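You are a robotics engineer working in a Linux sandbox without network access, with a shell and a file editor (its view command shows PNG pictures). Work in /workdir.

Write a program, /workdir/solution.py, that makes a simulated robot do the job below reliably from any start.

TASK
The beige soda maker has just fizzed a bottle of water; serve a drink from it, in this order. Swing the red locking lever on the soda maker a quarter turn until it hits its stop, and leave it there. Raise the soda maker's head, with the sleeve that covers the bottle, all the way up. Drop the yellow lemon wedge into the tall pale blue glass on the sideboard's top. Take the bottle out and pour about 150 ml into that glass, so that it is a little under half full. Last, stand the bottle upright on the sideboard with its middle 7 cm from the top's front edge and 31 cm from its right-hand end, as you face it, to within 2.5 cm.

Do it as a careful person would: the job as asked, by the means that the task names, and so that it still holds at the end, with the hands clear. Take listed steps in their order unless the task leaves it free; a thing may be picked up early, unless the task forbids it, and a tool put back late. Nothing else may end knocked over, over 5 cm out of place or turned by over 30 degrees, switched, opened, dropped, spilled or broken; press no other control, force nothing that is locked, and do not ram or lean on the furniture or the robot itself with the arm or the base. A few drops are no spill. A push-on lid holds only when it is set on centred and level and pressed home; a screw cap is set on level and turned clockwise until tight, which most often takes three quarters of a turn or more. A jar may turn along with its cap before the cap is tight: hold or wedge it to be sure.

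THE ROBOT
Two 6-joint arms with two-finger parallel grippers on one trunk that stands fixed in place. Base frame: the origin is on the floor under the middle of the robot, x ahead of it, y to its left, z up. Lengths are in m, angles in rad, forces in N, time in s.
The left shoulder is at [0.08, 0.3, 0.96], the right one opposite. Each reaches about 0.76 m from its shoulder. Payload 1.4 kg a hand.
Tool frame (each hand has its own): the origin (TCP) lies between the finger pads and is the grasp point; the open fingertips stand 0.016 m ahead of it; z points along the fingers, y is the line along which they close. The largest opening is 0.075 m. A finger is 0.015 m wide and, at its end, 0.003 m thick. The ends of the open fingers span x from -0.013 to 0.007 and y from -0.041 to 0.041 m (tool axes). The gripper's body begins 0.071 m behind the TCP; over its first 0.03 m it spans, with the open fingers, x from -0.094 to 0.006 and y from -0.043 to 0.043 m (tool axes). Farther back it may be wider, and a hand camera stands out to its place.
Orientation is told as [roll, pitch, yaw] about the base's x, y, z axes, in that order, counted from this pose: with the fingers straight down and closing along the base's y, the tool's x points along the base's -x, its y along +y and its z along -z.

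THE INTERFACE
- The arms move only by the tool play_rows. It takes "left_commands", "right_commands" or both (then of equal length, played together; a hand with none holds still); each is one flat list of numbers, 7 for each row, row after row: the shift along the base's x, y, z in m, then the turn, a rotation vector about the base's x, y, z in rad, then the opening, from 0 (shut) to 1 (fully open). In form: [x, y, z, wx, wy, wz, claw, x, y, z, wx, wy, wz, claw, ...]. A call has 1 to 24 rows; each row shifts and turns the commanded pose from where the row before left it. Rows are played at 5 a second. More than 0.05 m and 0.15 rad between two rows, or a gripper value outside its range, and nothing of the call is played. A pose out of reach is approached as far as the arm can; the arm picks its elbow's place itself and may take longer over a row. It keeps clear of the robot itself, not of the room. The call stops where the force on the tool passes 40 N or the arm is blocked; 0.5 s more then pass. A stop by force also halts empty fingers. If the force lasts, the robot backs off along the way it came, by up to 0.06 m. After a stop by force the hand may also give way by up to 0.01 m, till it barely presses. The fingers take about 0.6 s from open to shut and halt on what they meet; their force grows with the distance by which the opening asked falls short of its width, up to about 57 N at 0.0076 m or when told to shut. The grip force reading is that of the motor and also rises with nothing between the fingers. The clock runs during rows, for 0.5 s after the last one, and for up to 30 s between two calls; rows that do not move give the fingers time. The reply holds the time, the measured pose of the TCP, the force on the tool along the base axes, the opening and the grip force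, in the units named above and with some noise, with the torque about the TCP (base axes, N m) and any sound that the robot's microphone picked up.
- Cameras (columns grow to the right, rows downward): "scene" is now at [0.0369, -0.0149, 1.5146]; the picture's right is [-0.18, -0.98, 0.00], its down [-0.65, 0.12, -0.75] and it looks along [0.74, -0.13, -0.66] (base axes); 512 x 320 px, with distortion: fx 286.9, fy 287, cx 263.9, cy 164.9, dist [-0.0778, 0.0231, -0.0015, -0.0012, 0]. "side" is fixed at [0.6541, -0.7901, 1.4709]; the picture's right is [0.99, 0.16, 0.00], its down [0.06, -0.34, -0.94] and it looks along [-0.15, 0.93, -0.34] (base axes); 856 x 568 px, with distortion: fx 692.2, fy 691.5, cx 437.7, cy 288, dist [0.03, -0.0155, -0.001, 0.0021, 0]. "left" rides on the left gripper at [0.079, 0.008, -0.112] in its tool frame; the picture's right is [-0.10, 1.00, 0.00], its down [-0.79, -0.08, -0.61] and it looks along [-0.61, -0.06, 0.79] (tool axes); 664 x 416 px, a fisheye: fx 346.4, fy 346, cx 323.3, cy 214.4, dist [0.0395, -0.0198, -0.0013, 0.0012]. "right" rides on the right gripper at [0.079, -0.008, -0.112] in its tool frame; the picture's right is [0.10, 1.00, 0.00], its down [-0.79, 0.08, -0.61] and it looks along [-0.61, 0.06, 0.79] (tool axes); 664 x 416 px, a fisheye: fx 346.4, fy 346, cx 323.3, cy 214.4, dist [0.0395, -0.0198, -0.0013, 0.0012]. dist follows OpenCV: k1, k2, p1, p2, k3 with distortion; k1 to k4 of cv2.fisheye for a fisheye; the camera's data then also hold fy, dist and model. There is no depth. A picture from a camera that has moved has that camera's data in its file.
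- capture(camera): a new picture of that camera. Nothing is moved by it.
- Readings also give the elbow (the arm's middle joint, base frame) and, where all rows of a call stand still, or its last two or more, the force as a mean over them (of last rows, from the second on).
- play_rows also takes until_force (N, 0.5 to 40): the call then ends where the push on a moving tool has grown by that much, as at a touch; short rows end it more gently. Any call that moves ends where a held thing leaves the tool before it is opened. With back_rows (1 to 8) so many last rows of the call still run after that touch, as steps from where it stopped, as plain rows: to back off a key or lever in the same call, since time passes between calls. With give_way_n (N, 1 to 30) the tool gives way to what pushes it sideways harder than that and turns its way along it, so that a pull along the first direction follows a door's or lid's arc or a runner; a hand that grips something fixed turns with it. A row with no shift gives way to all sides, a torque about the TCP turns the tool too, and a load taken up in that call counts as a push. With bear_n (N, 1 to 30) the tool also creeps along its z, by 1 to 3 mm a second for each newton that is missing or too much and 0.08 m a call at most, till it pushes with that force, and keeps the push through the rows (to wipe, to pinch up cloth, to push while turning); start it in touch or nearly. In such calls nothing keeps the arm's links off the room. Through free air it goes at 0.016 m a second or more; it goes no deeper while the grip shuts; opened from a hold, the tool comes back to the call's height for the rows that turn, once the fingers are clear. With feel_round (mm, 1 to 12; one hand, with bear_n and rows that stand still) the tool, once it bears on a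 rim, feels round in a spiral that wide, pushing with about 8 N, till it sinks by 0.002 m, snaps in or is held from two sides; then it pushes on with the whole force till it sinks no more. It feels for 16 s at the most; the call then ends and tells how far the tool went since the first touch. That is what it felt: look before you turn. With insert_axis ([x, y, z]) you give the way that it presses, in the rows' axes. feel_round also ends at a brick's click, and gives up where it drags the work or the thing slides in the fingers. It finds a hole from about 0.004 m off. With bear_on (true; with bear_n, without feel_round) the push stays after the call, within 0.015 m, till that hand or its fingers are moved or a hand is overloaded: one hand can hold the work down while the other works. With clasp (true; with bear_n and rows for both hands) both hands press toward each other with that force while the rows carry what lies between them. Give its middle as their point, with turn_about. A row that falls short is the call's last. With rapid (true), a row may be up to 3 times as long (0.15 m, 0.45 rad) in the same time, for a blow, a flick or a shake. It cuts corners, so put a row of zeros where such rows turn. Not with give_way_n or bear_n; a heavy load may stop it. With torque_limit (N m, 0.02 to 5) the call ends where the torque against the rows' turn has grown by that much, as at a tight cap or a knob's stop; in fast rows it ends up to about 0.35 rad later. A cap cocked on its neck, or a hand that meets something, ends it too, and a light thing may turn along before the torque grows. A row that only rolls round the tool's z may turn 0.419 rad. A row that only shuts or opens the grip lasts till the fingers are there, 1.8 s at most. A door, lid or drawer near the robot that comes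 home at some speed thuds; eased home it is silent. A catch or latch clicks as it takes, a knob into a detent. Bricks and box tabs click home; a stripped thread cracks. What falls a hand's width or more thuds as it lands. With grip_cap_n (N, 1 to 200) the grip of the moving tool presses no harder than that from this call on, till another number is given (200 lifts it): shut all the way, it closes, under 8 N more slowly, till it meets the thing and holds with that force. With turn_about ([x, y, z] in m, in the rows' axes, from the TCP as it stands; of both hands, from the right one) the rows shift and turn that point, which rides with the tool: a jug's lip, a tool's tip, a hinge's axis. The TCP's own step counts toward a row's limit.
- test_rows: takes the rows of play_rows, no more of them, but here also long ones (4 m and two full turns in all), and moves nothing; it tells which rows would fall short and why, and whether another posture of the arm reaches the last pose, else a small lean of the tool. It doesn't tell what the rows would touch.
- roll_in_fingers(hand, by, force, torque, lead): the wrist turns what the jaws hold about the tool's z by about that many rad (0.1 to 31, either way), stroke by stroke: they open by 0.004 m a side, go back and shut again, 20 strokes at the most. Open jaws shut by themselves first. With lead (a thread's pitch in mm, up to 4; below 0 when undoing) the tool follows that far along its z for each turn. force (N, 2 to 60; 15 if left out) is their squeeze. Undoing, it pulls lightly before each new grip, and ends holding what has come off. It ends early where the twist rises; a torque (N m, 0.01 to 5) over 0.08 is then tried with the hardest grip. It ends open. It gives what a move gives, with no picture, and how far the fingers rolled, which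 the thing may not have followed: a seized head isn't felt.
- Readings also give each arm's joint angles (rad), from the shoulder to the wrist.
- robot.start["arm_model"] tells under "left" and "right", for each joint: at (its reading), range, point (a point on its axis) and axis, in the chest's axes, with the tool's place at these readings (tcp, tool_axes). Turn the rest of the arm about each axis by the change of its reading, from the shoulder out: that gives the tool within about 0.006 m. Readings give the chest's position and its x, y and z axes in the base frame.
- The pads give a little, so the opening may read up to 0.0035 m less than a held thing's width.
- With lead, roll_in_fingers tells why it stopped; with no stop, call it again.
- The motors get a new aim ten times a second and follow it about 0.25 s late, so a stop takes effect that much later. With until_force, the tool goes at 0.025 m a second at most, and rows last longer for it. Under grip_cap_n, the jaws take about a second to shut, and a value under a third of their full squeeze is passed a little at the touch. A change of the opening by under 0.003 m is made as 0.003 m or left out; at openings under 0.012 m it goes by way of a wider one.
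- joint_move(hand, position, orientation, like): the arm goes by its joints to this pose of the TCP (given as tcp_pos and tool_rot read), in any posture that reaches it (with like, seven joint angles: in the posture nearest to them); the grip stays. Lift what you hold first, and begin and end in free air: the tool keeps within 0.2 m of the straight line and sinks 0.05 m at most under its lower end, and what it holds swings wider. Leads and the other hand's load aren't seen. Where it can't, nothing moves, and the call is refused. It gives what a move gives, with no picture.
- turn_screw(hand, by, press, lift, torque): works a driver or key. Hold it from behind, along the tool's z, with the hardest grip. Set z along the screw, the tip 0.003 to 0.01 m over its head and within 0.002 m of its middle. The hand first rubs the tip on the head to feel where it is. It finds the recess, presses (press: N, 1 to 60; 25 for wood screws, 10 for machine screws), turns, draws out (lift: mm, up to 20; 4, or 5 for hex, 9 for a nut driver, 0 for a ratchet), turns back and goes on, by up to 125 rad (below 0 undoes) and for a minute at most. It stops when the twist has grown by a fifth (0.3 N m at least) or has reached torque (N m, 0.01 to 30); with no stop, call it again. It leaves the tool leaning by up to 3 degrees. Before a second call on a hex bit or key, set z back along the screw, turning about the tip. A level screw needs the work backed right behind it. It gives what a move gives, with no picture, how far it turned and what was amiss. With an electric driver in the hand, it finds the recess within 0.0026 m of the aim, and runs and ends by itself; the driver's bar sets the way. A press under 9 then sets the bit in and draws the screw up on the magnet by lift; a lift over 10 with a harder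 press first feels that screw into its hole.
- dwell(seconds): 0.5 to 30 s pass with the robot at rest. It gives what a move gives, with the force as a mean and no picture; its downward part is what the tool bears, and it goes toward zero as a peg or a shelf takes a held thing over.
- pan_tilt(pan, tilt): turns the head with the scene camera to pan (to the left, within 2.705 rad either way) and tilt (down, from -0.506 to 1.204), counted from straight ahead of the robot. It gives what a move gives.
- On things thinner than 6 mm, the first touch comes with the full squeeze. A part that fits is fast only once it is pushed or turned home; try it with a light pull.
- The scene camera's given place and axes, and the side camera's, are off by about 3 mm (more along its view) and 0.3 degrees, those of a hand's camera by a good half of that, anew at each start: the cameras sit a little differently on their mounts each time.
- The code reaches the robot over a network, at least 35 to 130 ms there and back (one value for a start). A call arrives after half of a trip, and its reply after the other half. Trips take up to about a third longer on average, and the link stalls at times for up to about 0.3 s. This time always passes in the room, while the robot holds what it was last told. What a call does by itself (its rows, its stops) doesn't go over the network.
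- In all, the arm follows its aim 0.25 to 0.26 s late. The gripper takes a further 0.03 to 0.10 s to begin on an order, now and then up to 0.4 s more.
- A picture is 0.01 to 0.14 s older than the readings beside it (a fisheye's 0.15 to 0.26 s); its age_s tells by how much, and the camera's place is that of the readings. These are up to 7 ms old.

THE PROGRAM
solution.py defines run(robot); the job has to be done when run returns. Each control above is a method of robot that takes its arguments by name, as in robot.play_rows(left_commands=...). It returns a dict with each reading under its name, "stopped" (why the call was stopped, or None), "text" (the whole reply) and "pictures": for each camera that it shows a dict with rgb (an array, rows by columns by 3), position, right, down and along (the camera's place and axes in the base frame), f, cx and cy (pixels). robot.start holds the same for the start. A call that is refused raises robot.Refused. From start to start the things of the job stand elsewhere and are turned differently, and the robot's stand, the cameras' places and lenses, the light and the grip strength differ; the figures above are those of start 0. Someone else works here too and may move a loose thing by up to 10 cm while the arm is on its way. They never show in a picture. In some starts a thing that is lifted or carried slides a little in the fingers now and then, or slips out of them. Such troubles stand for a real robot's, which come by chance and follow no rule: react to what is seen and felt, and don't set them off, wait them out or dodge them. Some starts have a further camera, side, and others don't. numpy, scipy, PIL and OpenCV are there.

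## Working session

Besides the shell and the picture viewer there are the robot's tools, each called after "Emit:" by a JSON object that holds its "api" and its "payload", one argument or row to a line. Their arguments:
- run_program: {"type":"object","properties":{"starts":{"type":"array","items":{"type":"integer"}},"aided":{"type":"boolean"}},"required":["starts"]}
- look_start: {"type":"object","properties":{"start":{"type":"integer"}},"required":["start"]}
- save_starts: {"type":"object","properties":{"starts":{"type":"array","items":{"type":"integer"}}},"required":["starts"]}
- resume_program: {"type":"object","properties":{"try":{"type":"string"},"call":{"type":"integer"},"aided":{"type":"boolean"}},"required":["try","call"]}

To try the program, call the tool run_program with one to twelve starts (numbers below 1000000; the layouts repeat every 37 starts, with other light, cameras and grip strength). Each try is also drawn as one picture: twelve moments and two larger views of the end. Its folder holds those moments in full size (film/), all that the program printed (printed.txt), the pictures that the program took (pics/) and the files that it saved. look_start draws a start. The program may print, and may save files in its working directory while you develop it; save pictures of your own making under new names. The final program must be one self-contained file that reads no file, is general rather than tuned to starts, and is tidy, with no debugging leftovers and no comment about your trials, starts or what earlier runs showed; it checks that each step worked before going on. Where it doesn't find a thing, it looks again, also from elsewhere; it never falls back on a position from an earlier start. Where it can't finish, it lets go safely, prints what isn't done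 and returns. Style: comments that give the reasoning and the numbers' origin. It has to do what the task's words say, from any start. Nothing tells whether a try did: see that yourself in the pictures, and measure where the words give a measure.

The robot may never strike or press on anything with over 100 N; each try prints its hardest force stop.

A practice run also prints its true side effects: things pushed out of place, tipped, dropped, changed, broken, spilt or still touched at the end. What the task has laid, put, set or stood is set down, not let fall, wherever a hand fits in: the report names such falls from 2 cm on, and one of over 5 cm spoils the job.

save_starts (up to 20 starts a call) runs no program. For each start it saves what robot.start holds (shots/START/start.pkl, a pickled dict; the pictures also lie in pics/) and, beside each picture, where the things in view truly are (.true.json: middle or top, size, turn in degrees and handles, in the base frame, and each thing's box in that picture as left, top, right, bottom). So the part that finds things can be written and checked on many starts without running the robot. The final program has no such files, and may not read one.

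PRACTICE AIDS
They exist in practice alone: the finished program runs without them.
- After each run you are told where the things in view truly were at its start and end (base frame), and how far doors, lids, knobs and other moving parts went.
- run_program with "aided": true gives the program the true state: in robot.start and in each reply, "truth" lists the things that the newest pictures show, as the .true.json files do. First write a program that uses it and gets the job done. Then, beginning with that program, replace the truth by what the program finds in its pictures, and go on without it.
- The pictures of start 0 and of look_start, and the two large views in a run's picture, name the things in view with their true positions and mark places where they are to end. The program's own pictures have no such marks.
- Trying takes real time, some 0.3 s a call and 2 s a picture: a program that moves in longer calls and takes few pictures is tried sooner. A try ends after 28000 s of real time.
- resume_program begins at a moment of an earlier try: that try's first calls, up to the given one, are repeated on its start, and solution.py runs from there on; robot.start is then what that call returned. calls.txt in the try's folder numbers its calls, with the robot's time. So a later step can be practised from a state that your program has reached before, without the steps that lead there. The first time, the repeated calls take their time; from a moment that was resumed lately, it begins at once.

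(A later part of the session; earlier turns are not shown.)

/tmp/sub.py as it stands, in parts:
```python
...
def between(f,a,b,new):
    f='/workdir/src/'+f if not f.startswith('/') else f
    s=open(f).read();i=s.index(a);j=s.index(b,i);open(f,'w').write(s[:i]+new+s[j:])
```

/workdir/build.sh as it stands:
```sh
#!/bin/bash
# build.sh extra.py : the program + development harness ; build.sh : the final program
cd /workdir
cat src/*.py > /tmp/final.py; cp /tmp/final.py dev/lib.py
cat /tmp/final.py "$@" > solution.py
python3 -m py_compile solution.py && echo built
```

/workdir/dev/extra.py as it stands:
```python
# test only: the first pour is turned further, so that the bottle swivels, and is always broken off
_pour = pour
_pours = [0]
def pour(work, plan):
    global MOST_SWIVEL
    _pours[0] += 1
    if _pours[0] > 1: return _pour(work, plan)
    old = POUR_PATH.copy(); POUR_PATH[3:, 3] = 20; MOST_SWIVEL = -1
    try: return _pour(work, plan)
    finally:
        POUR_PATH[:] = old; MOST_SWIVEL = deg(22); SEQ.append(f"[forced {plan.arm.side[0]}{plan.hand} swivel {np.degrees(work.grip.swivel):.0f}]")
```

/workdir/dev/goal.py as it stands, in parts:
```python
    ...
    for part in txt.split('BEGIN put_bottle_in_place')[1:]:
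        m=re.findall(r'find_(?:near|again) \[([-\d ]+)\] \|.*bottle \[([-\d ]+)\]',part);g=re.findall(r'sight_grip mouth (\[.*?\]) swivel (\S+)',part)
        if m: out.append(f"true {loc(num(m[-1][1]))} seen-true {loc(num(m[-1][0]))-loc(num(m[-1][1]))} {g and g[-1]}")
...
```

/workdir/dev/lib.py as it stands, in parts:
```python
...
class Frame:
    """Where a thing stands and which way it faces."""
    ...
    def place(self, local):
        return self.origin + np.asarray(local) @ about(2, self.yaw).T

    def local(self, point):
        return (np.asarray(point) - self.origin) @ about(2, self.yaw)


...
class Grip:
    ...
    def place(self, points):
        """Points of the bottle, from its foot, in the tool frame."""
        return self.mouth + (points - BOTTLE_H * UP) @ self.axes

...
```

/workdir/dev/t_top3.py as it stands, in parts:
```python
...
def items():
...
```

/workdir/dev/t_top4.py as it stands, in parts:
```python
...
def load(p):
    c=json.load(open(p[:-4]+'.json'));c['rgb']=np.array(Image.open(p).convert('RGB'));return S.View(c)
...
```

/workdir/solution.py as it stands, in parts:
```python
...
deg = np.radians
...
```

```bash
cd /workdir && : > dev/extra.py && ./build.sh && python3 dev/verify.py 059 2>&1 | cut -c1-90; for d in runs/059_start*; do echo $d; grep -E "plan_pour|sight_grip|find_near" $d/log.txt | tail -9 | sed -E 's/^\[[^]]*\] +//' | awk '{printf "%s ; ", substr($0,1,200)}' | sed -E 's/c[0-9.]+ room [0-9]+ spare [0-9]+ p \[[^]]*\] az -?[0-9]+ pitch -?[0-9]+ wyaw -?[0-9]+ roll -?[0-9]+ gap 0.035//g; s/sight_grip mouth//g; s/tilt//g; s/gap 0.0//g'; echo; done
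```

```text
built
25 bottle 382 -> 246 = 136; glass 147 ml (score 0.18, fit 0.65) 175_left.png printed: swin
399 bottle 377 -> 263 = 115; glass 141 ml (score 0.19, fit 0.77) 175_left.png printed: swi
402 bottle 370 -> 239 = 131; glass 151 ml (score 0.15, fit 0.63) 177_right.png printed: sw
418 bottle 375 -> 263 = 112; glass 248 ml (score 0.10, fit 0.34) 252_right.png printed: sw
436 bottle 377 -> 237 = 141; glass 156 ml (score 0.17, fit 0.73) 179_left.png printed: swi
445 bottle 375 -> 256 = 119; glass 144 ml (score 0.20, fit 0.75) 172_left.png printed: swi
455 bottle 387 -> 265 = 122; glass 144 ml (score 0.18, fit 0.64) 264_right.png printed: sw
523 bottle 377 -> 241 = 136; glass 148 ml (score 0.20, fit 0.70) 175_right.png printed: sw
560 bottle 370 -> 251 = 119; glass 141 ml (score 0.16, fit 0.70) 177_right.png printed: sw
564 bottle 382 -> 241 = 141; glass 177 ml (score 0.02, fit 0.32) 202_right.png printed: sw
567 bottle 377 -> 241 = 136; glass 148 ml (score 0.17, fit 0.74) 174_right.png printed: sw
588 bottle 377 -> 248 = 129; glass 147 ml (score 0.19, fit 0.70) 207_left.png printed: swi
runs/059_start25
 [ 2 -1  0] swivel 2.7 355   ;  [ 5  2 -9] swivel 8.0 338   ;  [ 3  0 -1] swivel 34.5 346   ; find_near [ 299 -126  860] |  ; plan_pour l  hand=-1 ;  [ 4  2 -4] swivel 4.8 348   ;  [ 5  2 -3] swivel 5.6 346   ;  [ 6  0 -5] swivel 7.9 346   ; find_near [479  32 860] |  ; 
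runs/059_start399
 [ 2  0 -2] swivel 1.5 357   ;  [ 2  0 -2] swivel 1.5 346   ;  [ 4 -1 -5] swivel 22.2 346   ; find_near [508 101 860] |  ; plan_pour l  hand=1 ;  [0 2 0] swivel 1.6 350   ;  [ 1  1 -5] swivel 2.2 350   ;  [ 0  3 -2] swivel 1.7 350   ; find_near [524  25 860] |  ; 
runs/059_start402
 [ 2  0 -4] swivel 6.2 357   ;  [ 2 -2 -3] swivel 34.1 346   ;  [ 4 -2 -8] swivel 37.0 346   ; find_near [ 564 -143  860] |  ; plan_pour r  hand=1 ;  [ 2  0 -5] swivel 8.5 346   ;  [ 0  1 -1] swivel 5.0 346   ;  [ 0  0 -2] swivel 5.2 346   ; find_near [524 -27 860] |  ; 
runs/059_start418
 [ 1 -1 -2] swivel 5.3 358   ;  [ 0 -3  2] swivel 30.9 346   ;  [1 0 0] swivel 33.8 347   ; find_near [576 -27 860] |  ; plan_pour r  hand=1 ;  [ 0  0 -1] swivel 2.2 347   ;  [1 0 0] swivel 0.7 347   ;  [ 1  0 -1] swivel 1.5 346   ; find_near [529 116 860] |  ; 
runs/059_start436
 [-1  0  4] swivel 3.2 357   ;  [-1  0  3] swivel 18.5 348   ;  [0 1 2] swivel 17.1 345   ; find_near [507  87 860] |  ; plan_pour l  hand=1 ;  [ 0  1 -8] swivel 1.8 357   ;  [-5  1  0] swivel -2.7 348   ;  [-2  2 -4] swivel -0.3 348   ; find_near [525  18 860] |  ; 
runs/059_start445
 [ 1  1 -3] swivel 3.1 354   ;  [0 0 0] swivel 11.1 347   ;  [-1  0  1] swivel 11.5 347   ; find_near [543 167 860] |  ; plan_pour l  hand=1 ;  [ 1  0 -4] swivel 2.1 347   ;  [ 2 -1 -5] swivel 2.4 347   ;  [ 4  0 -1] swivel 3.4 347   ; find_near [478 176 860] |  ; 
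runs/059_start455
 [10 -1  2] swivel 33.9 343   ; find_near [589 -13 860] |  ; plan_pour r  hand=1 ;  [ 2  0 -4] swivel 10.2 347   ;  [ 2  0 -5] swivel 10.6 347   ; find_near [484  93 860] |  ; find_near [476  97 860] |  ;  [1 0 2] swivel 0.9 351   ; find_near [516 107 860] |  ; 
runs/059_start523
 [0 1 0] swivel 3.8 359   ;  [ 3  0 -1] swivel 34.9 346   ;  [ 3  1 -4] swivel 36.4 347   ; find_near [505   5 860] |  ; plan_pour r  hand=1 ;  [ 1  1 -1] swivel 1.0 347   ;  [ 2  0 -1] swivel 1.0 347   ;  [ 1  0 -2] swivel 4.7 346   ; find_near [519 107 860] |  ; 
runs/059_start560
 [1 0 1] swivel -0.3 354   ;  [ 3 -1 -4] swivel 16.6 348   ;  [1 0 2] swivel 13.0 347   ; find_near [510   1 860] |  ; plan_pour r  hand=1 ;  [ 2  0 -1] swivel 2.8 347   ;  [ 2  1 -4] swivel 6.4 347   ;  [-2  1  2] swivel 5.6 347   ; find_near [524 112 860] |  ; 
runs/059_start564
 [ 3  0 -7] swivel 5.1 347   ;  [ 2  1 -5] swivel 13.6 348   ;  [ 2  2 -9] swivel 16.5 347   ; find_near [ 542 -118  860] |  ; plan_pour r  hand=1 ;  [ 3  0 -5] swivel 5.3 347   ;  [ 2  1 -2] swivel 3.9 347   ;  [ 2  1 -4] swivel 8.2 347   ; find_near [519  63 860] |  ; 
runs/059_start567
 [ 1 -1 -7] swivel 5.2 350   ;  [-1  0 -4] swivel 7.5 348   ;  [ 2  1 -8] swivel 10.4 346   ; find_near [ 467 -194  860] |  ; plan_pour r  hand=-1 ;  [ 6  1 -2] swivel 3.2 348   ;  [ 6  0 -2] swivel 4.0 348   ;  [ 7  0 -4] swivel 5.6 348   ; find_near [553  23 860] |  ; 
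runs/059_start588
 [ 4  0 -5] swivel 29.5 348   ; find_near [394   4 860] |  ; plan_pour l  hand=1 ;  [ 5 -1 -2] swivel 4.0 354   ;  [ 8  2 -5] swivel 21.2 351   ;  [ 3  0 -4] swivel 34.3 345   ; find_near [465 177 860] |  ;  [-2 -1  1] swivel -0.8 357   ; find_near [500 173 860] |  ; 
```

```bash
cd /workdir && cat > dev/place2.py <<'E'
import sys,glob,json,pickle
sys.path[:0]=['/workdir/dev']
import numpy as np
from PIL import Image
import lib as S
LAY=pickle.load(open('/workdir/dev/layouts.pkl','rb'))
B={567:(.551,.019),560:(.52,.112),523:(.51,.105),402:(.52,-.028),436:(.523,.019),399:(.522,.022),455:(.517,.109),418:(.523,.118),445:(.48,.173),25:(.476,.032),588:(.49,.172),564:(.511,.061)}
for n,b in B.items():
    d=f'/workdir/runs/059_start{n}';L=LAY[n%37];top=S.Frame(*L['top']);goal=top.place(S.GOAL)
    seen=[l for l in open(d+'/log.txt') if 'find_near' in l][-1].split('find_near [')[1].split(']')[0].split()
    seen=np.array([*map(float,seen)])/1000;b=np.array([*b,S.TOP])
    loc=lambda x:((top.local(x)-top.local(goal))[:2]*1000).round()
    print(n,n%37,'true',loc(b),round(np.linalg.norm(loc(b))),'seen',loc(seen))
E
sleep 5; python3 dev/place2.py
```

```text
567 12 true [  7. -17.] 18 seen [  5. -13.]
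560 5 true [ 0. -8.] 8 seen [ 4. -8.]
523 5 true [-10. -15.] 18 seen [ -1. -13.]
402 32 true [0. 2.] 2 seen [4. 3.]
436 29 true [ 3. -1.] 3 seen [ 5. -2.]
399 29 true [2. 2.] 3 seen [4. 5.]
455 11 true [ -3. -11.] 11 seen [ -4. -13.]
418 11 true [ 3. -2.] 4 seen [ 9. -4.]
445 1 true [-3. -8.] 9 seen [-6. -7.]
25 25 true [ -5. -11.] 12 seen [-3. -9.]
588 33 true [ 5. -2.] 5 seen [12.  6.]
564 9 true [-9. -9.] 13 seen [-1. -7.]
```

View /workdir/v/a.png

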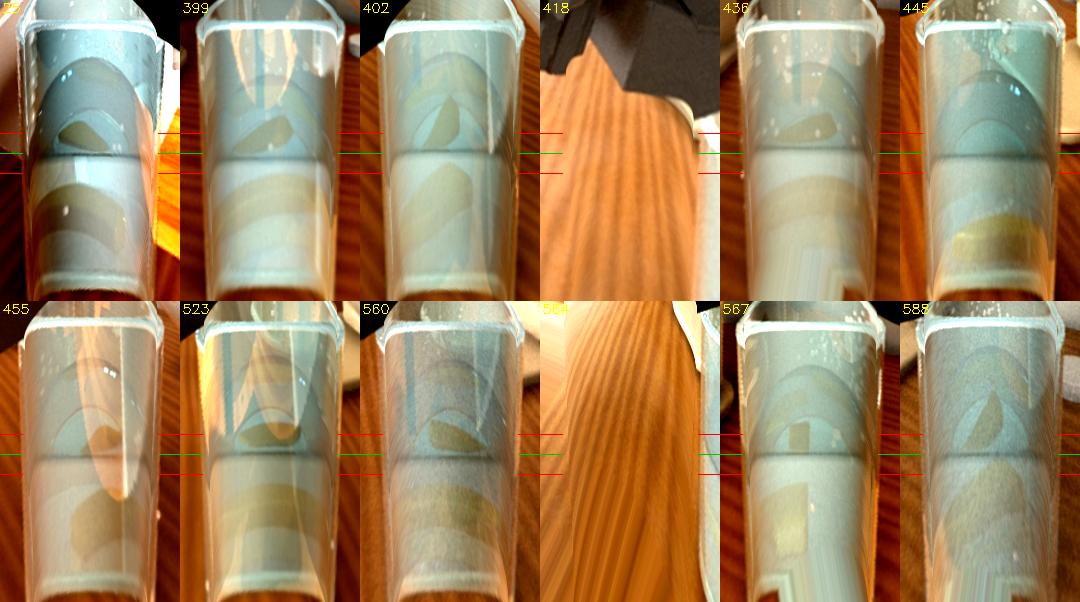

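```bash
cd /workdir && python3 - <<'E'
import sys; sys.path.insert(0,'dev')
from sub import sub, between
between('80_bottle.py',"# The finger's edge slants back by 56","\n\n\nclass Grip",'''# Swivelled by some 30 degrees, the bottle sends its stream along the finger's slanting edge and past the glass.
# A swivel that has begun may go on while the water runs, so the limit is about half of that.
MOST_SWIVEL = deg(16)''')
E
./build.sh && awk 'length>120' solution.py; diff /tmp/final_057.py solution.py; grep -n "open(\|pickle\|truth" solution.py
```

```text
built
1194a1195
>         self.swivels = collections.Counter()  # and to have swivelled, by arm and by the way that the hand rolled
2003a2005,2007
> # Swivelled by some 30 degrees, the bottle sends its stream along the finger's slanting edge and past the glass.
> # A swivel that has begun may go on while the water runs, so the limit is about half of that.
> MOST_SWIVEL = deg(16)
2010c2014
<         self.slid, self.mouth = x[0], MOUTH + x[:3]
---
>         self.slid, self.swivel, self.mouth = x[0], x[3], MOUTH + x[:3]
2066c2070
<     """The side of the glass that the bottle comes from is the better one, as it is carried less far."""
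---
>     """The side of the glass that the bottle comes from is the better one, unless it has swivelled there."""
2071c2075
<         cost = 0.3 * abs(off) + 0.4 * np.linalg.norm(poses[0][0] - start)
---
>         cost = 0.3 * abs(off) + 0.4 * np.linalg.norm(poses[0][0] - start) + 0.2 * work.swivels[arm, hand]
2181a2186
>     """Returns False, with nothing poured and the bottle upright again, if it shifts in the fingers as it tilts."""
2191c2196,2197
<             raise Trouble("the bottle slid in the fingers")
---
>             work.swivels[arm, plan.hand] += work.grip.swivel > MOST_SWIVEL
>             return False
2212a2219
>     return True
2258,2259c2265,2266
<     """Held by its lip or behind the pads, it may break out when tilted. If no grip lasts, that is risked."""
<     is_poor = work.grip.slid > leeway or not is_on_pads(arm)
---
>     """Held by its lip or behind the pads, it may break out; swivelled, it spills. If no grip lasts, that is risked."""
>     is_poor = work.grip.slid > leeway or work.grip.swivel > MOST_SWIVEL or not is_on_pads(arm)
2272,2273c2279,2280
<         if not needs_new_grip(work, arm, 0.006):
<             return pour(work, plan)
---
>         if not needs_new_grip(work, arm, 0.006) and pour(work, plan):
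>             return
2304c2311
<          Step("pour the drink", is_poured, pour_drink, 8),
---
>          Step("pour the drink", is_poured, pour_drink, 10),
```

Emit:
{"api": "run_program", "payload": {
  "starts": [591,597,604,606,608,610,612,614,617,621,624,625]
}}

```text
start 591: the program ran to its end; ended at 194 s after 137 calls; force stops 0; side effects: none; picture: runs/060_start591/film.png
truly, at the start (base frame, m): soda maker catch middle [0.706, 0.118, 1.176], turned to 0.0 degrees (shut 0.0, open 90.0); soda maker head middle [0.657, 0.171, 1.132], slid to 0.135 (shut 0.0, open 0.138); lemon wedge middle [0.541, 0.371, 0.867], turned 121.0 degrees; tall glass middle [0.492, -0.046, 0.925], turned 169.0 degrees; soda bottle middle [0.656, 0.171, 0.989], turned 180.0 degrees; sideboard top [0.511, 0.81, 0.86], turned -180.0 degrees; linen cupboard drawer middle [0.624, 0.15, 0.733], slid to 0.0 (shut 0.0, open 0.304); filter spigot middle [0.644, 0.431, 1.044], turned to 0.0 degrees (shut 0.0, open 60.0); water filter middle [0.734, 0.431, 0.99], turned -90.0 degrees; fizz button middle [0.661, 0.171, 1.159], slid to -0.0 (shut 0.0, open 0.003); soda maker middle [0.701, 0.171, 1.08], turned -90.0 degrees; dispenser knob middle [0.606, 0.67, 1.026], turned to 0.0 degrees (shut 0.0, open 360.0)
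truly, at the end (base frame, m): soda maker catch middle [0.7, 0.113, 1.176], turned to 89.7 degrees (shut 0.0, open 90.0); soda maker head middle [0.655, 0.171, 1.267], slid to 0.0001 (shut 0.0, open 0.138); lemon wedge middle [0.491, -0.04, 0.876], turned 162.0 degrees; tall glass middle [0.492, -0.046, 0.925], turned 169.0 degrees; soda bottle middle [0.517, 0.123, 0.975], turned 175.0 degrees; sideboard top [0.511, 0.81, 0.86], turned -180.0 degrees; dispenser knob middle [0.606, 0.67, 1.026], turned to 0.0 degrees (shut 0.0, open 360.0); filter spigot middle [0.644, 0.431, 1.044], turned to 0.0 degrees (shut 0.0, open 60.0)
truly, parts that move: soda maker catch turns from 0 (shut) to 90 (open) degrees: 0 at the start, 0 to 90 on the way, 89.7 at the end; soda maker head slides from 0 (shut) to 138 (open) mm: 135 at the start, 0 to 135 on the way, 0.1 at the end; linen cupboard drawer slides from 0 (shut) to 304 (open) mm: 0 at the start, 0 to 0 on the way, 0 at the end; filter spigot turns from 0 (shut) to 60 (open) degrees: 0 at the start, 0 to 0 on the way, 0 at the end; fizz button slides from 0 (shut) to 3 (open) mm: -0 at the start, -0 to -0 on the way, -0 at the end; dispenser knob turns from 0 (shut) to 360 (open) degrees: 0 at the start, 0 to 0 on the way, 0 at the end

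start 597: the program ran to its end; ended at 210 s after 146 calls; force stops 0; side effects: none; picture: runs/060_start597/film.png
truly, at the start (base frame, m): soda maker catch middle [0.706, 0.006, 1.176], turned to 0.0 degrees (shut 0.0, open 90.0); soda maker head middle [0.657, 0.059, 1.132], slid to 0.135 (shut 0.0, open 0.138); lemon wedge middle [0.529, 0.091, 0.867], turned 88.0 degrees; tall glass middle [0.546, -0.105, 0.925], turned 180.0 degrees; soda bottle middle [0.656, 0.059, 0.989], turned 180.0 degrees; filter spigot middle [0.644, 0.319, 1.044], turned to 0.0 degrees (shut 0.0, open 60.0); linen cupboard drawer middle [0.624, 0.15, 0.733], slid to 0.0 (shut 0.0, open 0.304); water filter middle [0.734, 0.319, 0.99], turned -90.0 degrees; filter reservoir middle [0.756, 0.319, 1.145], turned -90.0 degrees; fizz button middle [0.661, 0.059, 1.159], slid to -0.0 (shut 0.0, open 0.003); dispenser knob middle [0.606, 0.67, 1.026], turned to 0.0 degrees (shut 0.0, open 360.0)
truly, at the end (base frame, m): soda maker catch middle [0.698, 0.002, 1.176], turned to 90.0 degrees (shut 0.0, open 90.0); soda maker head middle [0.654, 0.06, 1.267], slid to 0.0001 (shut 0.0, open 0.138); lemon wedge middle [0.543, -0.115, 0.876], turned 163.0 degrees; tall glass middle [0.546, -0.105, 0.925], turned 180.0 degrees; soda bottle middle [0.513, 0.115, 0.975], turned -171.0 degrees; dispenser knob middle [0.606, 0.67, 1.026], turned to 0.0 degrees (shut 0.0, open 360.0); filter spigot middle [0.644, 0.319, 1.044], turned to 0.0 degrees (shut 0.0, open 60.0); cereal dispenser middle [0.676, 0.67, 1.035], turned -90.0 degrees
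truly, parts that move: soda maker catch turns from 0 (shut) to 90 (open) degrees: 0 at the start, 0 to 90 on the way, 90 at the end; soda maker head slides from 0 (shut) to 138 (open) mm: 135 at the start, 0 to 135 on the way, 0.1 at the end; filter spigot turns from 0 (shut) to 60 (open) degrees: 0 at the start, 0 to 0 on the way, 0 at the end; linen cupboard drawer slides from 0 (shut) to 304 (open) mm: 0 at the start, 0 to 0 on the way, 0 at the end; fizz button slides from 0 (shut) to 3 (open) mm: -0 at the start, -0 to -0 on the way, -0 at the end; dispenser knob turns from 0 (shut) to 360 (open) degrees: 0 at the start, 0 to 0 on the way, 0 at the end

start 604: the program ran to its end; ended at 214 s after 150 calls; force stops 0; side effects: none; picture: runs/060_start604/film.png
truly, at the start (base frame, m): soda maker catch middle [0.688, -0.098, 1.176], turned to 0.0 degrees (shut 0.0, open 90.0); soda maker head middle [0.691, -0.025, 1.132], slid to 0.135 (shut 0.0, open 0.138); lemon wedge middle [0.678, 0.201, 0.867], turned 106.0 degrees; tall glass middle [0.595, -0.182, 0.925], turned 84.0 degrees; soda bottle middle [0.691, -0.025, 0.989], turned 135.0 degrees; sideboard top [1.04, 0.53, 0.86], turned 135.0 degrees; lid middle [0.636, -0.354, 0.868], turned 135.0 degrees; linen cupboard drawer middle [0.653, -0.017, 0.733], slid to 0.0 (shut 0.0, open 0.304)
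truly, at the end (base frame, m): soda maker catch middle [0.677, -0.097, 1.176], turned to 90.0 degrees (shut 0.0, open 90.0); soda maker head middle [0.683, -0.024, 1.267], slid to 0.0001 (shut 0.0, open 0.138); lemon wedge middle [0.592, -0.183, 0.876], turned 171.0 degrees; tall glass middle [0.595, -0.182, 0.925], turned 84.0 degrees; soda bottle middle [0.553, 0.029, 0.975], turned 140.0 degrees; sideboard top [1.04, 0.53, 0.86], turned 135.0 degrees
truly, parts that move: soda maker catch turns from 0 (shut) to 90 (open) degrees: 0 at the start, 0 to 90 on the way, 90 at the end; soda maker head slides from 0 (shut) to 138 (open) mm: 135 at the start, 0 to 135 on the way, 0.1 at the end; linen cupboard drawer slides from 0 (shut) to 304 (open) mm: 0 at the start, 0 to 0 on the way, 0 at the end; fizz button slides from 0 (shut) to 3 (open) mm: -0 at the start, -0 to -0 on the way, -0 at the end; filter spigot turns from 0 (shut) to 60 (open) degrees: 0 at the start, 0 to 0 on the way, 0 at the end; dispenser knob turns from 0 (shut) to 360 (open) degrees: 0 at the start, 0 to 0 on the way, 0 at the end

start 606: the program ran to its end; ended at 182 s after 139 calls; force stops 0; side effects: none; picture: runs/060_start606/film.png
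truly, at the start (base frame, m): soda maker catch middle [0.756, -0.118, 1.176], turned to 0.0 degrees (shut 0.0, open 90.0); soda maker head middle [0.707, -0.065, 1.132], slid to 0.135 (shut 0.0, open 0.138); lemon wedge middle [0.577, -0.02, 0.867], turned 3.0 degrees; tall glass middle [0.669, -0.195, 0.925], turned -34.0 degrees; soda bottle middle [0.706, -0.065, 0.989], turned 180.0 degrees; sideboard top [0.561, 0.71, 0.86], turned -180.0 degrees; filter spigot middle [0.694, 0.195, 1.044], turned to 0.0 degrees (shut 0.0, open 60.0); linen cupboard drawer middle [0.674, 0.05, 0.733], slid to 0.0 (shut 0.0, open 0.304); dispenser knob middle [0.656, 0.57, 1.026], turned to 0.0 degrees (shut 0.0, open 360.0); water filter middle [0.784, 0.195, 0.99], turned -90.0 degrees; cereal dispenser middle [0.726, 0.57, 1.035], turned -90.0 degrees
truly, at the end (base frame, m): soda maker catch middle [0.75, -0.124, 1.176], turned to 90.0 degrees (shut 0.0, open 90.0); soda maker head middle [0.704, -0.066, 1.267], slid to 0.0001 (shut 0.0, open 0.138); lemon wedge middle [0.673, -0.201, 0.876], turned 12.0 degrees; tall glass middle [0.669, -0.195, 0.925], turned -34.0 degrees; soda bottle middle [0.569, 0.016, 0.975], turned -163.0 degrees; sideboard top [0.561, 0.71, 0.86], turned -180.0 degrees; dispenser knob middle [0.656, 0.57, 1.026], turned to 0.0 degrees (shut 0.0, open 360.0); cereal dispenser middle [0.726, 0.57, 1.035], turned -90.0 degrees
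truly, parts that move: soda maker catch turns from 0 (shut) to 90 (open) degrees: 0 at the start, 0 to 90 on the way, 90 at the end; soda maker head slides from 0 (shut) to 138 (open) mm: 135 at the start, 0 to 135 on the way, 0.1 at the end; filter spigot turns from 0 (shut) to 60 (open) degrees: 0 at the start, 0 to 0 on the way, 0 at the end; linen cupboard drawer slides from 0 (shut) to 304 (open) mm: 0 at the start, 0 to 0 on the way, 0 at the end; dispenser knob turns from 0 (shut) to 360 (open) degrees: 0 at the start, 0 to 0 on the way, 0 at the end; ice button slides from 0 (shut) to 3 (open) mm: -0 at the start, -0 to -0 on the way, -0 at the end; fizz button slides from 0 (shut) to 3 (open) mm: -0 at the start, -0 to -0 on the way, -0 at the end

start 608: the program ran to its end; ended at 208 s after 144 calls; force stops 0; side effects: none; picture: runs/060_start608/film.png
truly, at the start (base frame, m): soda maker catch middle [0.706, -0.023, 1.176], turned to 0.0 degrees (shut 0.0, open 90.0); soda maker head middle [0.657, 0.03, 1.132], slid to 0.135 (shut 0.0, open 0.138); lemon wedge middle [0.533, 0.221, 0.867], turned -48.0 degrees; tall glass middle [0.632, -0.168, 0.925], turned -42.0 degrees; soda bottle middle [0.656, 0.03, 0.989], turned 180.0 degrees; filter spigot middle [0.644, 0.29, 1.044], turned to 0.0 degrees (shut 0.0, open 60.0); linen cupboard drawer middle [0.624, 0.1, 0.733], slid to 0.0 (shut 0.0, open 0.304); water filter middle [0.734, 0.29, 0.99], turned -90.0 degrees; dispenser knob middle [0.606, 0.62, 1.026], turned to 0.0 degrees (shut 0.0, open 360.0); filter reservoir middle [0.756, 0.29, 1.145], turned -90.0 degrees; cereal dispenser middle [0.676, 0.62, 1.035], turned -90.0 degrees
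truly, at the end (base frame, m): soda maker catch middle [0.694, -0.026, 1.176], turned to 90.0 degrees (shut 0.0, open 90.0); soda maker head middle [0.651, 0.033, 1.267], slid to 0.0001 (shut 0.0, open 0.138); lemon wedge middle [0.641, -0.164, 0.876], turned -64.0 degrees; tall glass middle [0.632, -0.168, 0.925], turned -43.0 degrees; soda bottle middle [0.516, 0.065, 0.975], turned -174.0 degrees; sideboard top [0.511, 0.76, 0.86], turned -180.0 degrees; dispenser knob middle [0.606, 0.62, 1.026], turned to 0.0 degrees (shut 0.0, open 360.0); cereal dispenser middle [0.676, 0.62, 1.035], turned -90.0 degrees; filter spigot middle [0.644, 0.29, 1.044], turned to 0.0 degrees (shut 0.0, open 60.0); ice button middle [0.502, 0.91, 0.96], slid to -0.0 (shut 0.0, open 0.003)
truly, parts that move: soda maker catch turns from 0 (shut) to 90 (open) degrees: 0 at the start, 0 to 90 on the way, 90 at the end; soda maker head slides from 0 (shut) to 138 (open) mm: 135 at the start, 0 to 135 on the way, 0.1 at the end; filter spigot turns from 0 (shut) to 60 (open) degrees: 0 at the start, 0 to 0 on the way, 0 at the end; linen cupboard drawer slides from 0 (shut) to 304 (open) mm: 0 at the start, 0 to 0 on the way, 0 at the end; dispenser knob turns from 0 (shut) to 360 (open) degrees: 0 at the start, 0 to 0 on the way, 0 at the end; fizz button slides from 0 (shut) to 3 (open) mm: -0 at the start, -0 to -0 on the way, -0 at the end; ice button slides from 0 (shut) to 3 (open) mm: -0 at the start, -0 to -0 on the way, -0 at the end

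start 610: the program ran to its end; ended at 194 s after 137 calls; force stops 0; side effects: none; picture: runs/060_start610/film.png
truly, at the start (base frame, m): soda maker catch middle [0.706, 0.097, 1.176], turned to 0.0 degrees (shut 0.0, open 90.0); soda maker head middle [0.657, 0.15, 1.132], slid to 0.135 (shut 0.0, open 0.138); lemon wedge middle [0.506, 0.151, 0.867], turned -176.0 degrees; tall glass middle [0.499, -0.118, 0.925], turned 31.0 degrees; soda bottle middle [0.656, 0.15, 0.989], turned 180.0 degrees; filter spigot middle [0.644, 0.41, 1.044], turned to 0.0 degrees (shut 0.0, open 60.0); linen cupboard drawer middle [0.624, 0.1, 0.733], slid to 0.0 (shut 0.0, open 0.304); water filter middle [0.734, 0.41, 0.99], turned -90.0 degrees; fizz button middle [0.661, 0.15, 1.159], slid to -0.0 (shut 0.0, open 0.003); dispenser knob middle [0.606, 0.62, 1.026], turned to 0.0 degrees (shut 0.0, open 360.0); soda maker middle [0.701, 0.15, 1.08], turned -90.0 degrees; cereal dispenser middle [0.676, 0.62, 1.035], turned -90.0 degrees
truly, at the end (base frame, m): soda maker catch middle [0.699, 0.092, 1.176], turned to 89.9 degrees (shut 0.0, open 90.0); soda maker head middle [0.655, 0.151, 1.267], slid to 0.0001 (shut 0.0, open 0.138); lemon wedge middle [0.5, -0.127, 0.876], turned 155.0 degrees; tall glass middle [0.499, -0.118, 0.925], turned 31.0 degrees; soda bottle middle [0.519, 0.07, 0.975], turned 168.0 degrees; sideboard top [0.511, 0.76, 0.86], turned -180.0 degrees; dispenser knob middle [0.606, 0.62, 1.026], turned to 0.0 degrees (shut 0.0, open 360.0); filter spigot middle [0.644, 0.41, 1.044], turned to 0.0 degrees (shut 0.0, open 60.0)
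truly, parts that move: soda maker catch turns from 0 (shut) to 90 (open) degrees: 0 at the start, 0 to 90 on the way, 89.9 at the end; soda maker head slides from 0 (shut) to 138 (open) mm: 135 at the start, 0 to 135 on the way, 0.1 at the end; filter spigot turns from 0 (shut) to 60 (open) degrees: 0 at the start, 0 to 0 on the way, 0 at the end; linen cupboard drawer slides from 0 (shut) to 304 (open) mm: 0 at the start, 0 to 0 on the way, 0 at the end; fizz button slides from 0 (shut) to 3 (open) mm: -0 at the start, -0 to -0 on the way, -0 at the end; dispenser knob turns from 0 (shut) to 360 (open) degrees: 0 at the start, 0 to 0 on the way, 0 at the end

start 612: the program ran to its end; ended at 200 s after 151 calls; force stops 0; side effects: none; picture: runs/060_start612/film.png
truly, at the start (base frame, m): soda maker catch middle [0.588, -0.565, 1.176], turned to 0.0 degrees (shut 0.0, open 90.0); soda maker head middle [0.591, -0.492, 1.132], slid to 0.135 (shut 0.0, open 0.138); lemon wedge middle [0.624, -0.337, 0.867], turned 135.0 degrees; tall glass middle [0.463, -0.578, 0.925], turned -26.0 degrees; soda bottle middle [0.59, -0.491, 0.989], turned 135.0 degrees; sideboard top [0.899, 0.176, 0.86], turned 135.0 degrees; linen cupboard drawer middle [0.512, -0.371, 0.733], slid to 0.0 (shut 0.0, open 0.304); fizz button middle [0.594, -0.495, 1.159], slid to -0.0 (shut 0.0, open 0.003); filter spigot middle [0.766, -0.299, 1.044], turned to 0.0 degrees (shut 0.0, open 60.0); soda maker middle [0.622, -0.524, 1.08], turned -135.0 degrees; lid middle [0.495, -0.707, 0.868], turned 135.0 degrees
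truly, at the end (base frame, m): soda maker catch middle [0.58, -0.565, 1.176], turned to 90.0 degrees (shut 0.0, open 90.0); soda maker head middle [0.589, -0.492, 1.267], slid to 0.0001 (shut 0.0, open 0.138); lemon wedge middle [0.458, -0.57, 0.876], turned -137.0 degrees; tall glass middle [0.463, -0.578, 0.925], turned -26.0 degrees; soda bottle middle [0.414, -0.319, 0.975], turned 162.0 degrees; sideboard top [0.899, 0.176, 0.86], turned 135.0 degrees
truly, parts that move: soda maker catch turns from 0 (shut) to 90 (open) degrees: 0 at the start, 0 to 90 on the way, 90 at the end; soda maker head slides from 0 (shut) to 138 (open) mm: 135 at the start, 0 to 135 on the way, 0.1 at the end; linen cupboard drawer slides from 0 (shut) to 304 (open) mm: 0 at the start, 0 to 0 on the way, 0 at the end; fizz button slides from 0 (shut) to 3 (open) mm: -0 at the start, -0 to -0 on the way, -0 at the end; filter spigot turns from 0 (shut) to 60 (open) degrees: 0 at the start, 0 to 0 on the way, 0 at the end; dispenser knob turns from 0 (shut) to 360 (open) degrees: 0 at the start, 0 to 0 on the way, 0 at the end

start 614: the program ran to its end; ended at 236 s after 159 calls; force stops 0; side effects: none; picture: runs/060_start614/film.png
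truly, at the start (base frame, m): soda maker catch middle [0.706, -0.044, 1.176], turned to 0.0 degrees (shut 0.0, open 90.0); soda maker head middle [0.657, 0.009, 1.132], slid to 0.135 (shut 0.0, open 0.138); lemon wedge middle [0.56, 0.261, 0.867], turned 8.0 degrees; tall glass middle [0.51, -0.092, 0.925], turned -38.0 degrees; soda bottle middle [0.656, 0.009, 0.989], turned 180.0 degrees; sideboard top [0.511, 0.76, 0.86], turned -180.0 degrees; filter spigot middle [0.644, 0.269, 1.044], turned to 0.0 degrees (shut 0.0, open 60.0); linen cupboard drawer middle [0.624, 0.1, 0.733], slid to 0.0 (shut 0.0, open 0.304); water filter middle [0.734, 0.269, 0.99], turned -90.0 degrees; dispenser knob middle [0.606, 0.62, 1.026], turned to 0.0 degrees (shut 0.0, open 360.0); filter reservoir middle [0.756, 0.269, 1.145], turned -90.0 degrees; cereal dispenser middle [0.676, 0.62, 1.035], turned -90.0 degrees
truly, at the end (base frame, m): soda maker catch middle [0.695, -0.047, 1.176], turned to 90.0 degrees (shut 0.0, open 90.0); soda maker head middle [0.652, 0.013, 1.267], slid to 0.0001 (shut 0.0, open 0.138); lemon wedge middle [0.509, -0.087, 0.876], turned 110.0 degrees; tall glass middle [0.51, -0.092, 0.925], turned -38.0 degrees; soda bottle middle [0.516, 0.061, 0.975], turned 175.0 degrees; sideboard top [0.511, 0.76, 0.86], turned -180.0 degrees; dispenser knob middle [0.606, 0.62, 1.026], turned to 0.0 degrees (shut 0.0, open 360.0); cereal dispenser middle [0.676, 0.62, 1.035], turned -90.0 degrees; filter spigot middle [0.644, 0.269, 1.044], turned to 0.0 degrees (shut 0.0, open 60.0)
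truly, parts that move: soda maker catch turns from 0 (shut) to 90 (open) degrees: 0 at the start, 0 to 90 on the way, 90 at the end; soda maker head slides from 0 (shut) to 138 (open) mm: 135 at the start, 0 to 135 on the way, 0.1 at the end; filter spigot turns from 0 (shut) to 60 (open) degrees: 0 at the start, 0 to 0 on the way, 0 at the end; linen cupboard drawer slides from 0 (shut) to 304 (open) mm: 0 at the start, 0 to 0 on the way, 0 at the end; dispenser knob turns from 0 (shut) to 360 (open) degrees: 0 at the start, 0 to 0 on the way, 0 at the end; ice button slides from 0 (shut) to 3 (open) mm: -0 at the start, -0 to -0 on the way, -0 at the end; fizz button slides from 0 (shut) to 3 (open) mm: -0 at the start, -0 to -0 on the way, -0 at the end

start 617: the program ran to its end; ended at 205 s after 150 calls; force stops 0; side effects: none; picture: runs/060_start617/film.png
truly, at the start (base frame, m): soda maker catch middle [0.658, -0.21, 1.176], turned to 0.0 degrees (shut 0.0, open 90.0); soda maker head middle [0.661, -0.138, 1.132], slid to 0.135 (shut 0.0, open 0.138); lemon wedge middle [0.635, 0.124, 0.867], turned -160.0 degrees; tall glass middle [0.359, -0.231, 0.925], turned 45.0 degrees; soda bottle middle [0.66, -0.137, 0.989], turned 135.0 degrees; sideboard top [0.969, 0.53, 0.86], turned 135.0 degrees; lid middle [0.566, -0.354, 0.868], turned 135.0 degrees; soda maker middle [0.692, -0.169, 1.08], turned -135.0 degrees; linen cupboard drawer middle [0.583, -0.017, 0.733], slid to 0.0 (shut 0.0, open 0.304); fizz button middle [0.664, -0.141, 1.159], slid to -0.0 (shut 0.0, open 0.003)
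truly, at the end (base frame, m): soda maker catch middle [0.651, -0.212, 1.176], turned to 90.0 degrees (shut 0.0, open 90.0); soda maker head middle [0.659, -0.139, 1.267], slid to 0.0001 (shut 0.0, open 0.138); lemon wedge middle [0.358, -0.235, 0.876], turned 119.0 degrees; tall glass middle [0.359, -0.231, 0.925], turned 45.0 degrees; soda bottle middle [0.497, 0.031, 0.975], turned 158.0 degrees; sideboard top [0.969, 0.53, 0.86], turned 135.0 degrees
truly, parts that move: soda maker catch turns from 0 (shut) to 90 (open) degrees: 0 at the start, 0 to 90 on the way, 90 at the end; soda maker head slides from 0 (shut) to 138 (open) mm: 135 at the start, 0 to 135 on the way, 0.1 at the end; linen cupboard drawer slides from 0 (shut) to 304 (open) mm: 0 at the start, 0 to 0 on the way, 0 at the end; fizz button slides from 0 (shut) to 3 (open) mm: -0 at the start, -0 to -0 on the way, -0 at the end; filter spigot turns from 0 (shut) to 60 (open) degrees: 0 at the start, 0 to 0 on the way, 0 at the end; dispenser knob turns from 0 (shut) to 360 (open) degrees: 0 at the start, 0 to 0 on the way, 0 at the end

start 621: the program ran to its end; ended at 229 s after 165 calls; force stops 0; side effects: none; picture: runs/060_start621/film.png
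truly, at the start (base frame, m): soda maker catch middle [0.706, 0.032, 1.176], turned to 0.0 degrees (shut 0.0, open 90.0); soda maker head middle [0.657, 0.085, 1.132], slid to 0.135 (shut 0.0, open 0.138); lemon wedge middle [0.512, 0.323, 0.867], turned -36.0 degrees; tall glass middle [0.576, -0.115, 0.925], turned 34.0 degrees; soda bottle middle [0.656, 0.085, 0.989], turned 180.0 degrees; filter spigot middle [0.644, 0.345, 1.044], turned to 0.0 degrees (shut 0.0, open 60.0); linen cupboard drawer middle [0.624, 0.05, 0.733], slid to 0.0 (shut 0.0, open 0.304); dispenser knob middle [0.606, 0.57, 1.026], turned to 0.0 degrees (shut 0.0, open 360.0); water filter middle [0.734, 0.345, 0.99], turned -90.0 degrees; cereal dispenser middle [0.676, 0.57, 1.035], turned -90.0 degrees; fizz button middle [0.661, 0.085, 1.159], slid to -0.0 (shut 0.0, open 0.003); filter reservoir middle [0.756, 0.345, 1.145], turned -90.0 degrees
truly, at the end (base frame, m): soda maker catch middle [0.694, 0.027, 1.176], turned to 90.0 degrees (shut 0.0, open 90.0); soda maker head middle [0.65, 0.086, 1.267], slid to 0.0001 (shut 0.0, open 0.138); lemon wedge middle [0.581, -0.11, 0.876], turned -66.0 degrees; tall glass middle [0.576, -0.115, 0.925], turned 34.0 degrees; soda bottle middle [0.525, 0.021, 0.975], turned 171.0 degrees; sideboard top [0.511, 0.71, 0.86], turned -180.0 degrees; dispenser knob middle [0.606, 0.57, 1.026], turned to 0.0 degrees (shut 0.0, open 360.0); ice button middle [0.502, 0.86, 0.96], slid to -0.0 (shut 0.0, open 0.003); cereal dispenser middle [0.676, 0.57, 1.035], turned -90.0 degrees; filter spigot middle [0.644, 0.345, 1.044], turned to 0.0 degrees (shut 0.0, open 60.0)
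truly, parts that move: soda maker catch turns from 0 (shut) to 90 (open) degrees: 0 at the start, 0 to 90 on the way, 90 at the end; soda maker head slides from 0 (shut) to 138 (open) mm: 135 at the start, 0 to 135 on the way, 0.1 at the end; filter spigot turns from 0 (shut) to 60 (open) degrees: 0 at the start, 0 to 0 on the way, 0 at the end; linen cupboard drawer slides from 0 (shut) to 304 (open) mm: 0 at the start, 0 to 0 on the way, 0 at the end; dispenser knob turns from 0 (shut) to 360 (open) degrees: 0 at the start, 0 to 0 on the way, 0 at the end; fizz button slides from 0 (shut) to 3 (open) mm: -0 at the start, -0 to -0 on the way, -0 at the end; ice button slides from 0 (shut) to 3 (open) mm: -0 at the start, -0 to -0 on the way, -0 at the end; china cupboard drawer slides from 0 (shut) to 304 (open) mm: 0 at the start, 0 to 0 on the way, 0 at the end

start 624: the program ran to its end; ended at 249 s after 188 calls; force stops 0; side effects: none; picture: runs/060_start624/film.png
truly, at the start (base frame, m): soda maker catch middle [0.706, 0.008, 1.176], turned to 0.0 degrees (shut 0.0, open 90.0); soda maker head middle [0.657, 0.061, 1.132], slid to 0.135 (shut 0.0, open 0.138); lemon wedge middle [0.512, 0.126, 0.867], turned -153.0 degrees; tall glass middle [0.578, -0.266, 0.925], turned -115.0 degrees; soda bottle middle [0.656, 0.061, 0.989], turned 180.0 degrees; sideboard top [0.511, 0.66, 0.86], turned -180.0 degrees; filter spigot middle [0.644, 0.321, 1.044], turned to 0.0 degrees (shut 0.0, open 60.0); dispenser knob middle [0.606, 0.52, 1.026], turned to 0.0 degrees (shut 0.0, open 360.0); water filter middle [0.734, 0.321, 0.99], turned -90.0 degrees; cereal dispenser middle [0.676, 0.52, 1.035], turned -90.0 degrees; linen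 cupboard drawer middle [0.624, 0.0, 0.733], slid to 0.0 (shut 0.0, open 0.304); filter reservoir middle [0.756, 0.321, 1.145], turned -90.0 degrees; fizz button middle [0.661, 0.061, 1.159], slid to -0.0 (shut 0.0, open 0.003)
truly, at the end (base frame, m): soda maker catch middle [0.699, 0.003, 1.176], turned to 90.0 degrees (shut 0.0, open 90.0); soda maker head middle [0.654, 0.062, 1.267], slid to 0.0001 (shut 0.0, open 0.138); lemon wedge middle [0.577, -0.258, 0.876], turned -174.0 degrees; tall glass middle [0.578, -0.266, 0.925], turned -115.0 degrees; soda bottle middle [0.524, -0.038, 0.975], turned 165.0 degrees; sideboard top [0.511, 0.66, 0.86], turned -180.0 degrees; dispenser knob middle [0.606, 0.52, 1.026], turned to 0.0 degrees (shut 0.0, open 360.0); ice button middle [0.502, 0.81, 0.96], slid to -0.0 (shut 0.0, open 0.003); ice maker lid middle [0.607, 0.87, 1.065], turned to -0.0 degrees (shut 0.0, open 86.0); cereal dispenser middle [0.676, 0.52, 1.035], turned -90.0 degrees
truly, parts that move: soda maker catch turns from 0 (shut) to 90 (open) degrees: 0 at the start, 0 to 90 on the way, 90 at the end; soda maker head slides from 0 (shut) to 138 (open) mm: 135 at the start, 0 to 135 on the way, 0.1 at the end; filter spigot turns from 0 (shut) to 60 (open) degrees: 0 at the start, 0 to 0 on the way, 0 at the end; dispenser knob turns from 0 (shut) to 360 (open) degrees: 0 at the start, 0 to 0 on the way, 0 at the end; linen cupboard drawer slides from 0 (shut) to 304 (open) mm: 0 at the start, 0 to 0 on the way, 0 at the end; fizz button slides from 0 (shut) to 3 (open) mm: -0 at the start, -0 to -0 on the way, -0 at the end; ice maker lid turns from 0 (shut) to 86 (open) degrees: -0 at the start, -0 to -0 on the way, -0 at the end; ice button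 slides from 0 (shut) to 3 (open) mm: -0 at the start, -0 to -0 on the way, -0 at the end

start 625: the program ran to its end; ended at 207 s after 143 calls; force stops 0; side effects: none; picture: runs/060_start625/film.png
truly, at the start (base frame, m): soda maker catch middle [0.671, -0.082, 1.176], turned to 0.0 degrees (shut 0.0, open 90.0); soda maker head middle [0.674, -0.009, 1.132], slid to 0.135 (shut 0.0, open 0.138); lemon wedge middle [0.706, 0.146, 0.867], turned 135.0 degrees; tall glass middle [0.463, -0.097, 0.925], turned 92.0 degrees; soda bottle middle [0.673, -0.008, 0.989], turned 135.0 degrees; sideboard top [0.969, 0.671, 0.86], turned 135.0 degrees; lid middle [0.566, -0.212, 0.868], turned 135.0 degrees; linen cupboard drawer middle [0.583, 0.124, 0.733], slid to 0.0 (shut 0.0, open 0.304)
truly, at the end (base frame, m): soda maker catch middle [0.661, -0.081, 1.176], turned to 90.0 degrees (shut 0.0, open 90.0); soda maker head middle [0.668, -0.008, 1.267], slid to 0.0001 (shut 0.0, open 0.138); lemon wedge middle [0.466, -0.1, 0.876], turned 136.0 degrees; tall glass middle [0.463, -0.097, 0.925], turned 91.0 degrees; soda bottle middle [0.477, 0.173, 0.975], turned 150.0 degrees; sideboard top [0.969, 0.671, 0.86], turned 135.0 degrees
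truly, parts that move: soda maker catch turns from 0 (shut) to 90 (open) degrees: 0 at the start, 0 to 90 on the way, 90 at the end; soda maker head slides from 0 (shut) to 138 (open) mm: 135 at the start, 0 to 135 on the way, 0.1 at the end; linen cupboard drawer slides from 0 (shut) to 304 (open) mm: 0 at the start, 0 to 0 on the way, 0 at the end; fizz button slides from 0 (shut) to 3 (open) mm: -0 at the start, -0 to -0 on the way, -0 at the end; filter spigot turns from 0 (shut) to 60 (open) degrees: 0 at the start, 0 to 0 on the way, 0 at the end; dispenser knob turns from 0 (shut) to 360 (open) degrees: 0 at the start, 0 to 0 on the way, 0 at the end
```

```bash
cd /workdir && python3 dev/verify.py 060 2>&1 | cut -c1-120; python3 - <<'E'
import sys,pickle
sys.path[:0]=['/workdir/dev']
import numpy as np, lib as S
LAY=pickle.load(open('/workdir/dev/layouts.pkl','rb'))
B={591:(.517,.123),597:(.513,.115),604:(.553,.029),606:(.569,.016),608:(.516,.065),610:(.519,.07),612:(.414,-.319),614:(.516,.061),617:(.497,.031),621:(.525,.021),624:(.524,-.038),625:(.477,.173)}
for n,b in B.items():
    g=S.Frame(*LAY[n%37]['top']).place(S.GOAL)
    print(n,n%37,round(1000*np.linalg.norm(np.array(b)-g[:2])),end=' | ')
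E
for d in runs/060_start*; do echo; echo -n "$d "; ls $d/pics | grep png | sed -E 's/^[0-9]+_(.).*/\1/' | tr -d '\n'; done
```

```text
591 bottle 380 -> 253 = 127; glass 142 ml (score 0.16, fit 0.63) 138_left.png printed: 
597 bottle 377 -> 239 = 139; glass 147 ml (score 0.16, fit 0.73) 148_left.png printed: 
604 bottle 375 -> 227 = 148; glass 160 ml (score 0.10, fit 0.65) 136_right.png printed: 
606 bottle 380 -> 253 = 127; glass 79 ml (score 0.01, fit 0.37) 138_right.png printed: 
608 bottle 373 -> 241 = 131; glass 144 ml (score 0.17, fit 0.66) 144_right.png printed: 
610 bottle 380 -> 260 = 119; glass 144 ml (score 0.22, fit 0.61) 143_left.png printed: 
612 bottle 387 -> 246 = 141; glass 154 ml (score 0.20, fit 0.63) 151_right.png printed: 
614 bottle 377 -> 232 = 146; glass 156 ml (score 0.14, fit 0.76) 140_left.png printed: 
617 bottle 382 -> 246 = 136; glass 154 ml (score 0.16, fit 0.80) 154_right.png printed: 
621 bottle 375 -> 253 = 122; glass 145 ml (score 0.16, fit 0.69) 169_left.png printed: 
624 bottle 382 -> 241 = 141; glass 144 ml (score 0.16, fit 0.74) 191_right.png printed: 
625 bottle 373 -> 248 = 124; glass 145 ml (score 0.17, fit 0.74) 145_left.png printed: 
591 36 4 | 597 5 8 | 604 12 9 | 606 14 4 | 608 16 6 | 610 18 1 | 612 20 4 | 614 22 10 | 617 25 11 | 621 29 6 | 624 32 9 | 625 33 11 | 
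runs/060_start591 lrsssssssllllllllllsssslllllssllllllllllllllllllls
runs/060_start597 lrsssssssrrrrrrrlllsssslllllssrrssssllssslllllllllllllllls
runs/060_start604 lrsssssssrrrrrrrlllsssslllllssrrrrrrrrrrrrrrrrrrrrrsrrrrrs
runs/060_start606 lrsssssssrrrrrrrrrrssssrrrrrssrrsssrrrrrrrrrrrrrrrrrs
runs/060_start608 lrsssssssrrrrrrrlllsssslllllssrrrrrrrrrrrrrrrrrrs
runs/060_start610 lrssssssslllllllllllllsssslllllsslllllllllllllllllls
runs/060_start612 lrssssssssrrrrrrrrrrssssrrrrrssrrrrrrrrrrrrrrrrrrrrs
runs/060_start614 lrsssssssrrrrrrrlllsssslllllssllllllllllllllllllsrrrrrs
runs/060_start617 lrsssssssrrrrrrrrrrsssslllsssslllllssssrrrrrrrrrrrrrrrrrrs
runs/060_start621 lrsssssssrrrrrrrlllsssslllllssrrrrrrrrslllllllllllllllllls
runs/060_start624 lrssssssssrrrrrrrlllssssrrrrrssrrsssrrrrrrsrrrrrrrrrrrrrrrrrrrs
runs/060_start625 lrsssssssrrrrrrrlllsssslllllsslllllllllllllllllls
```

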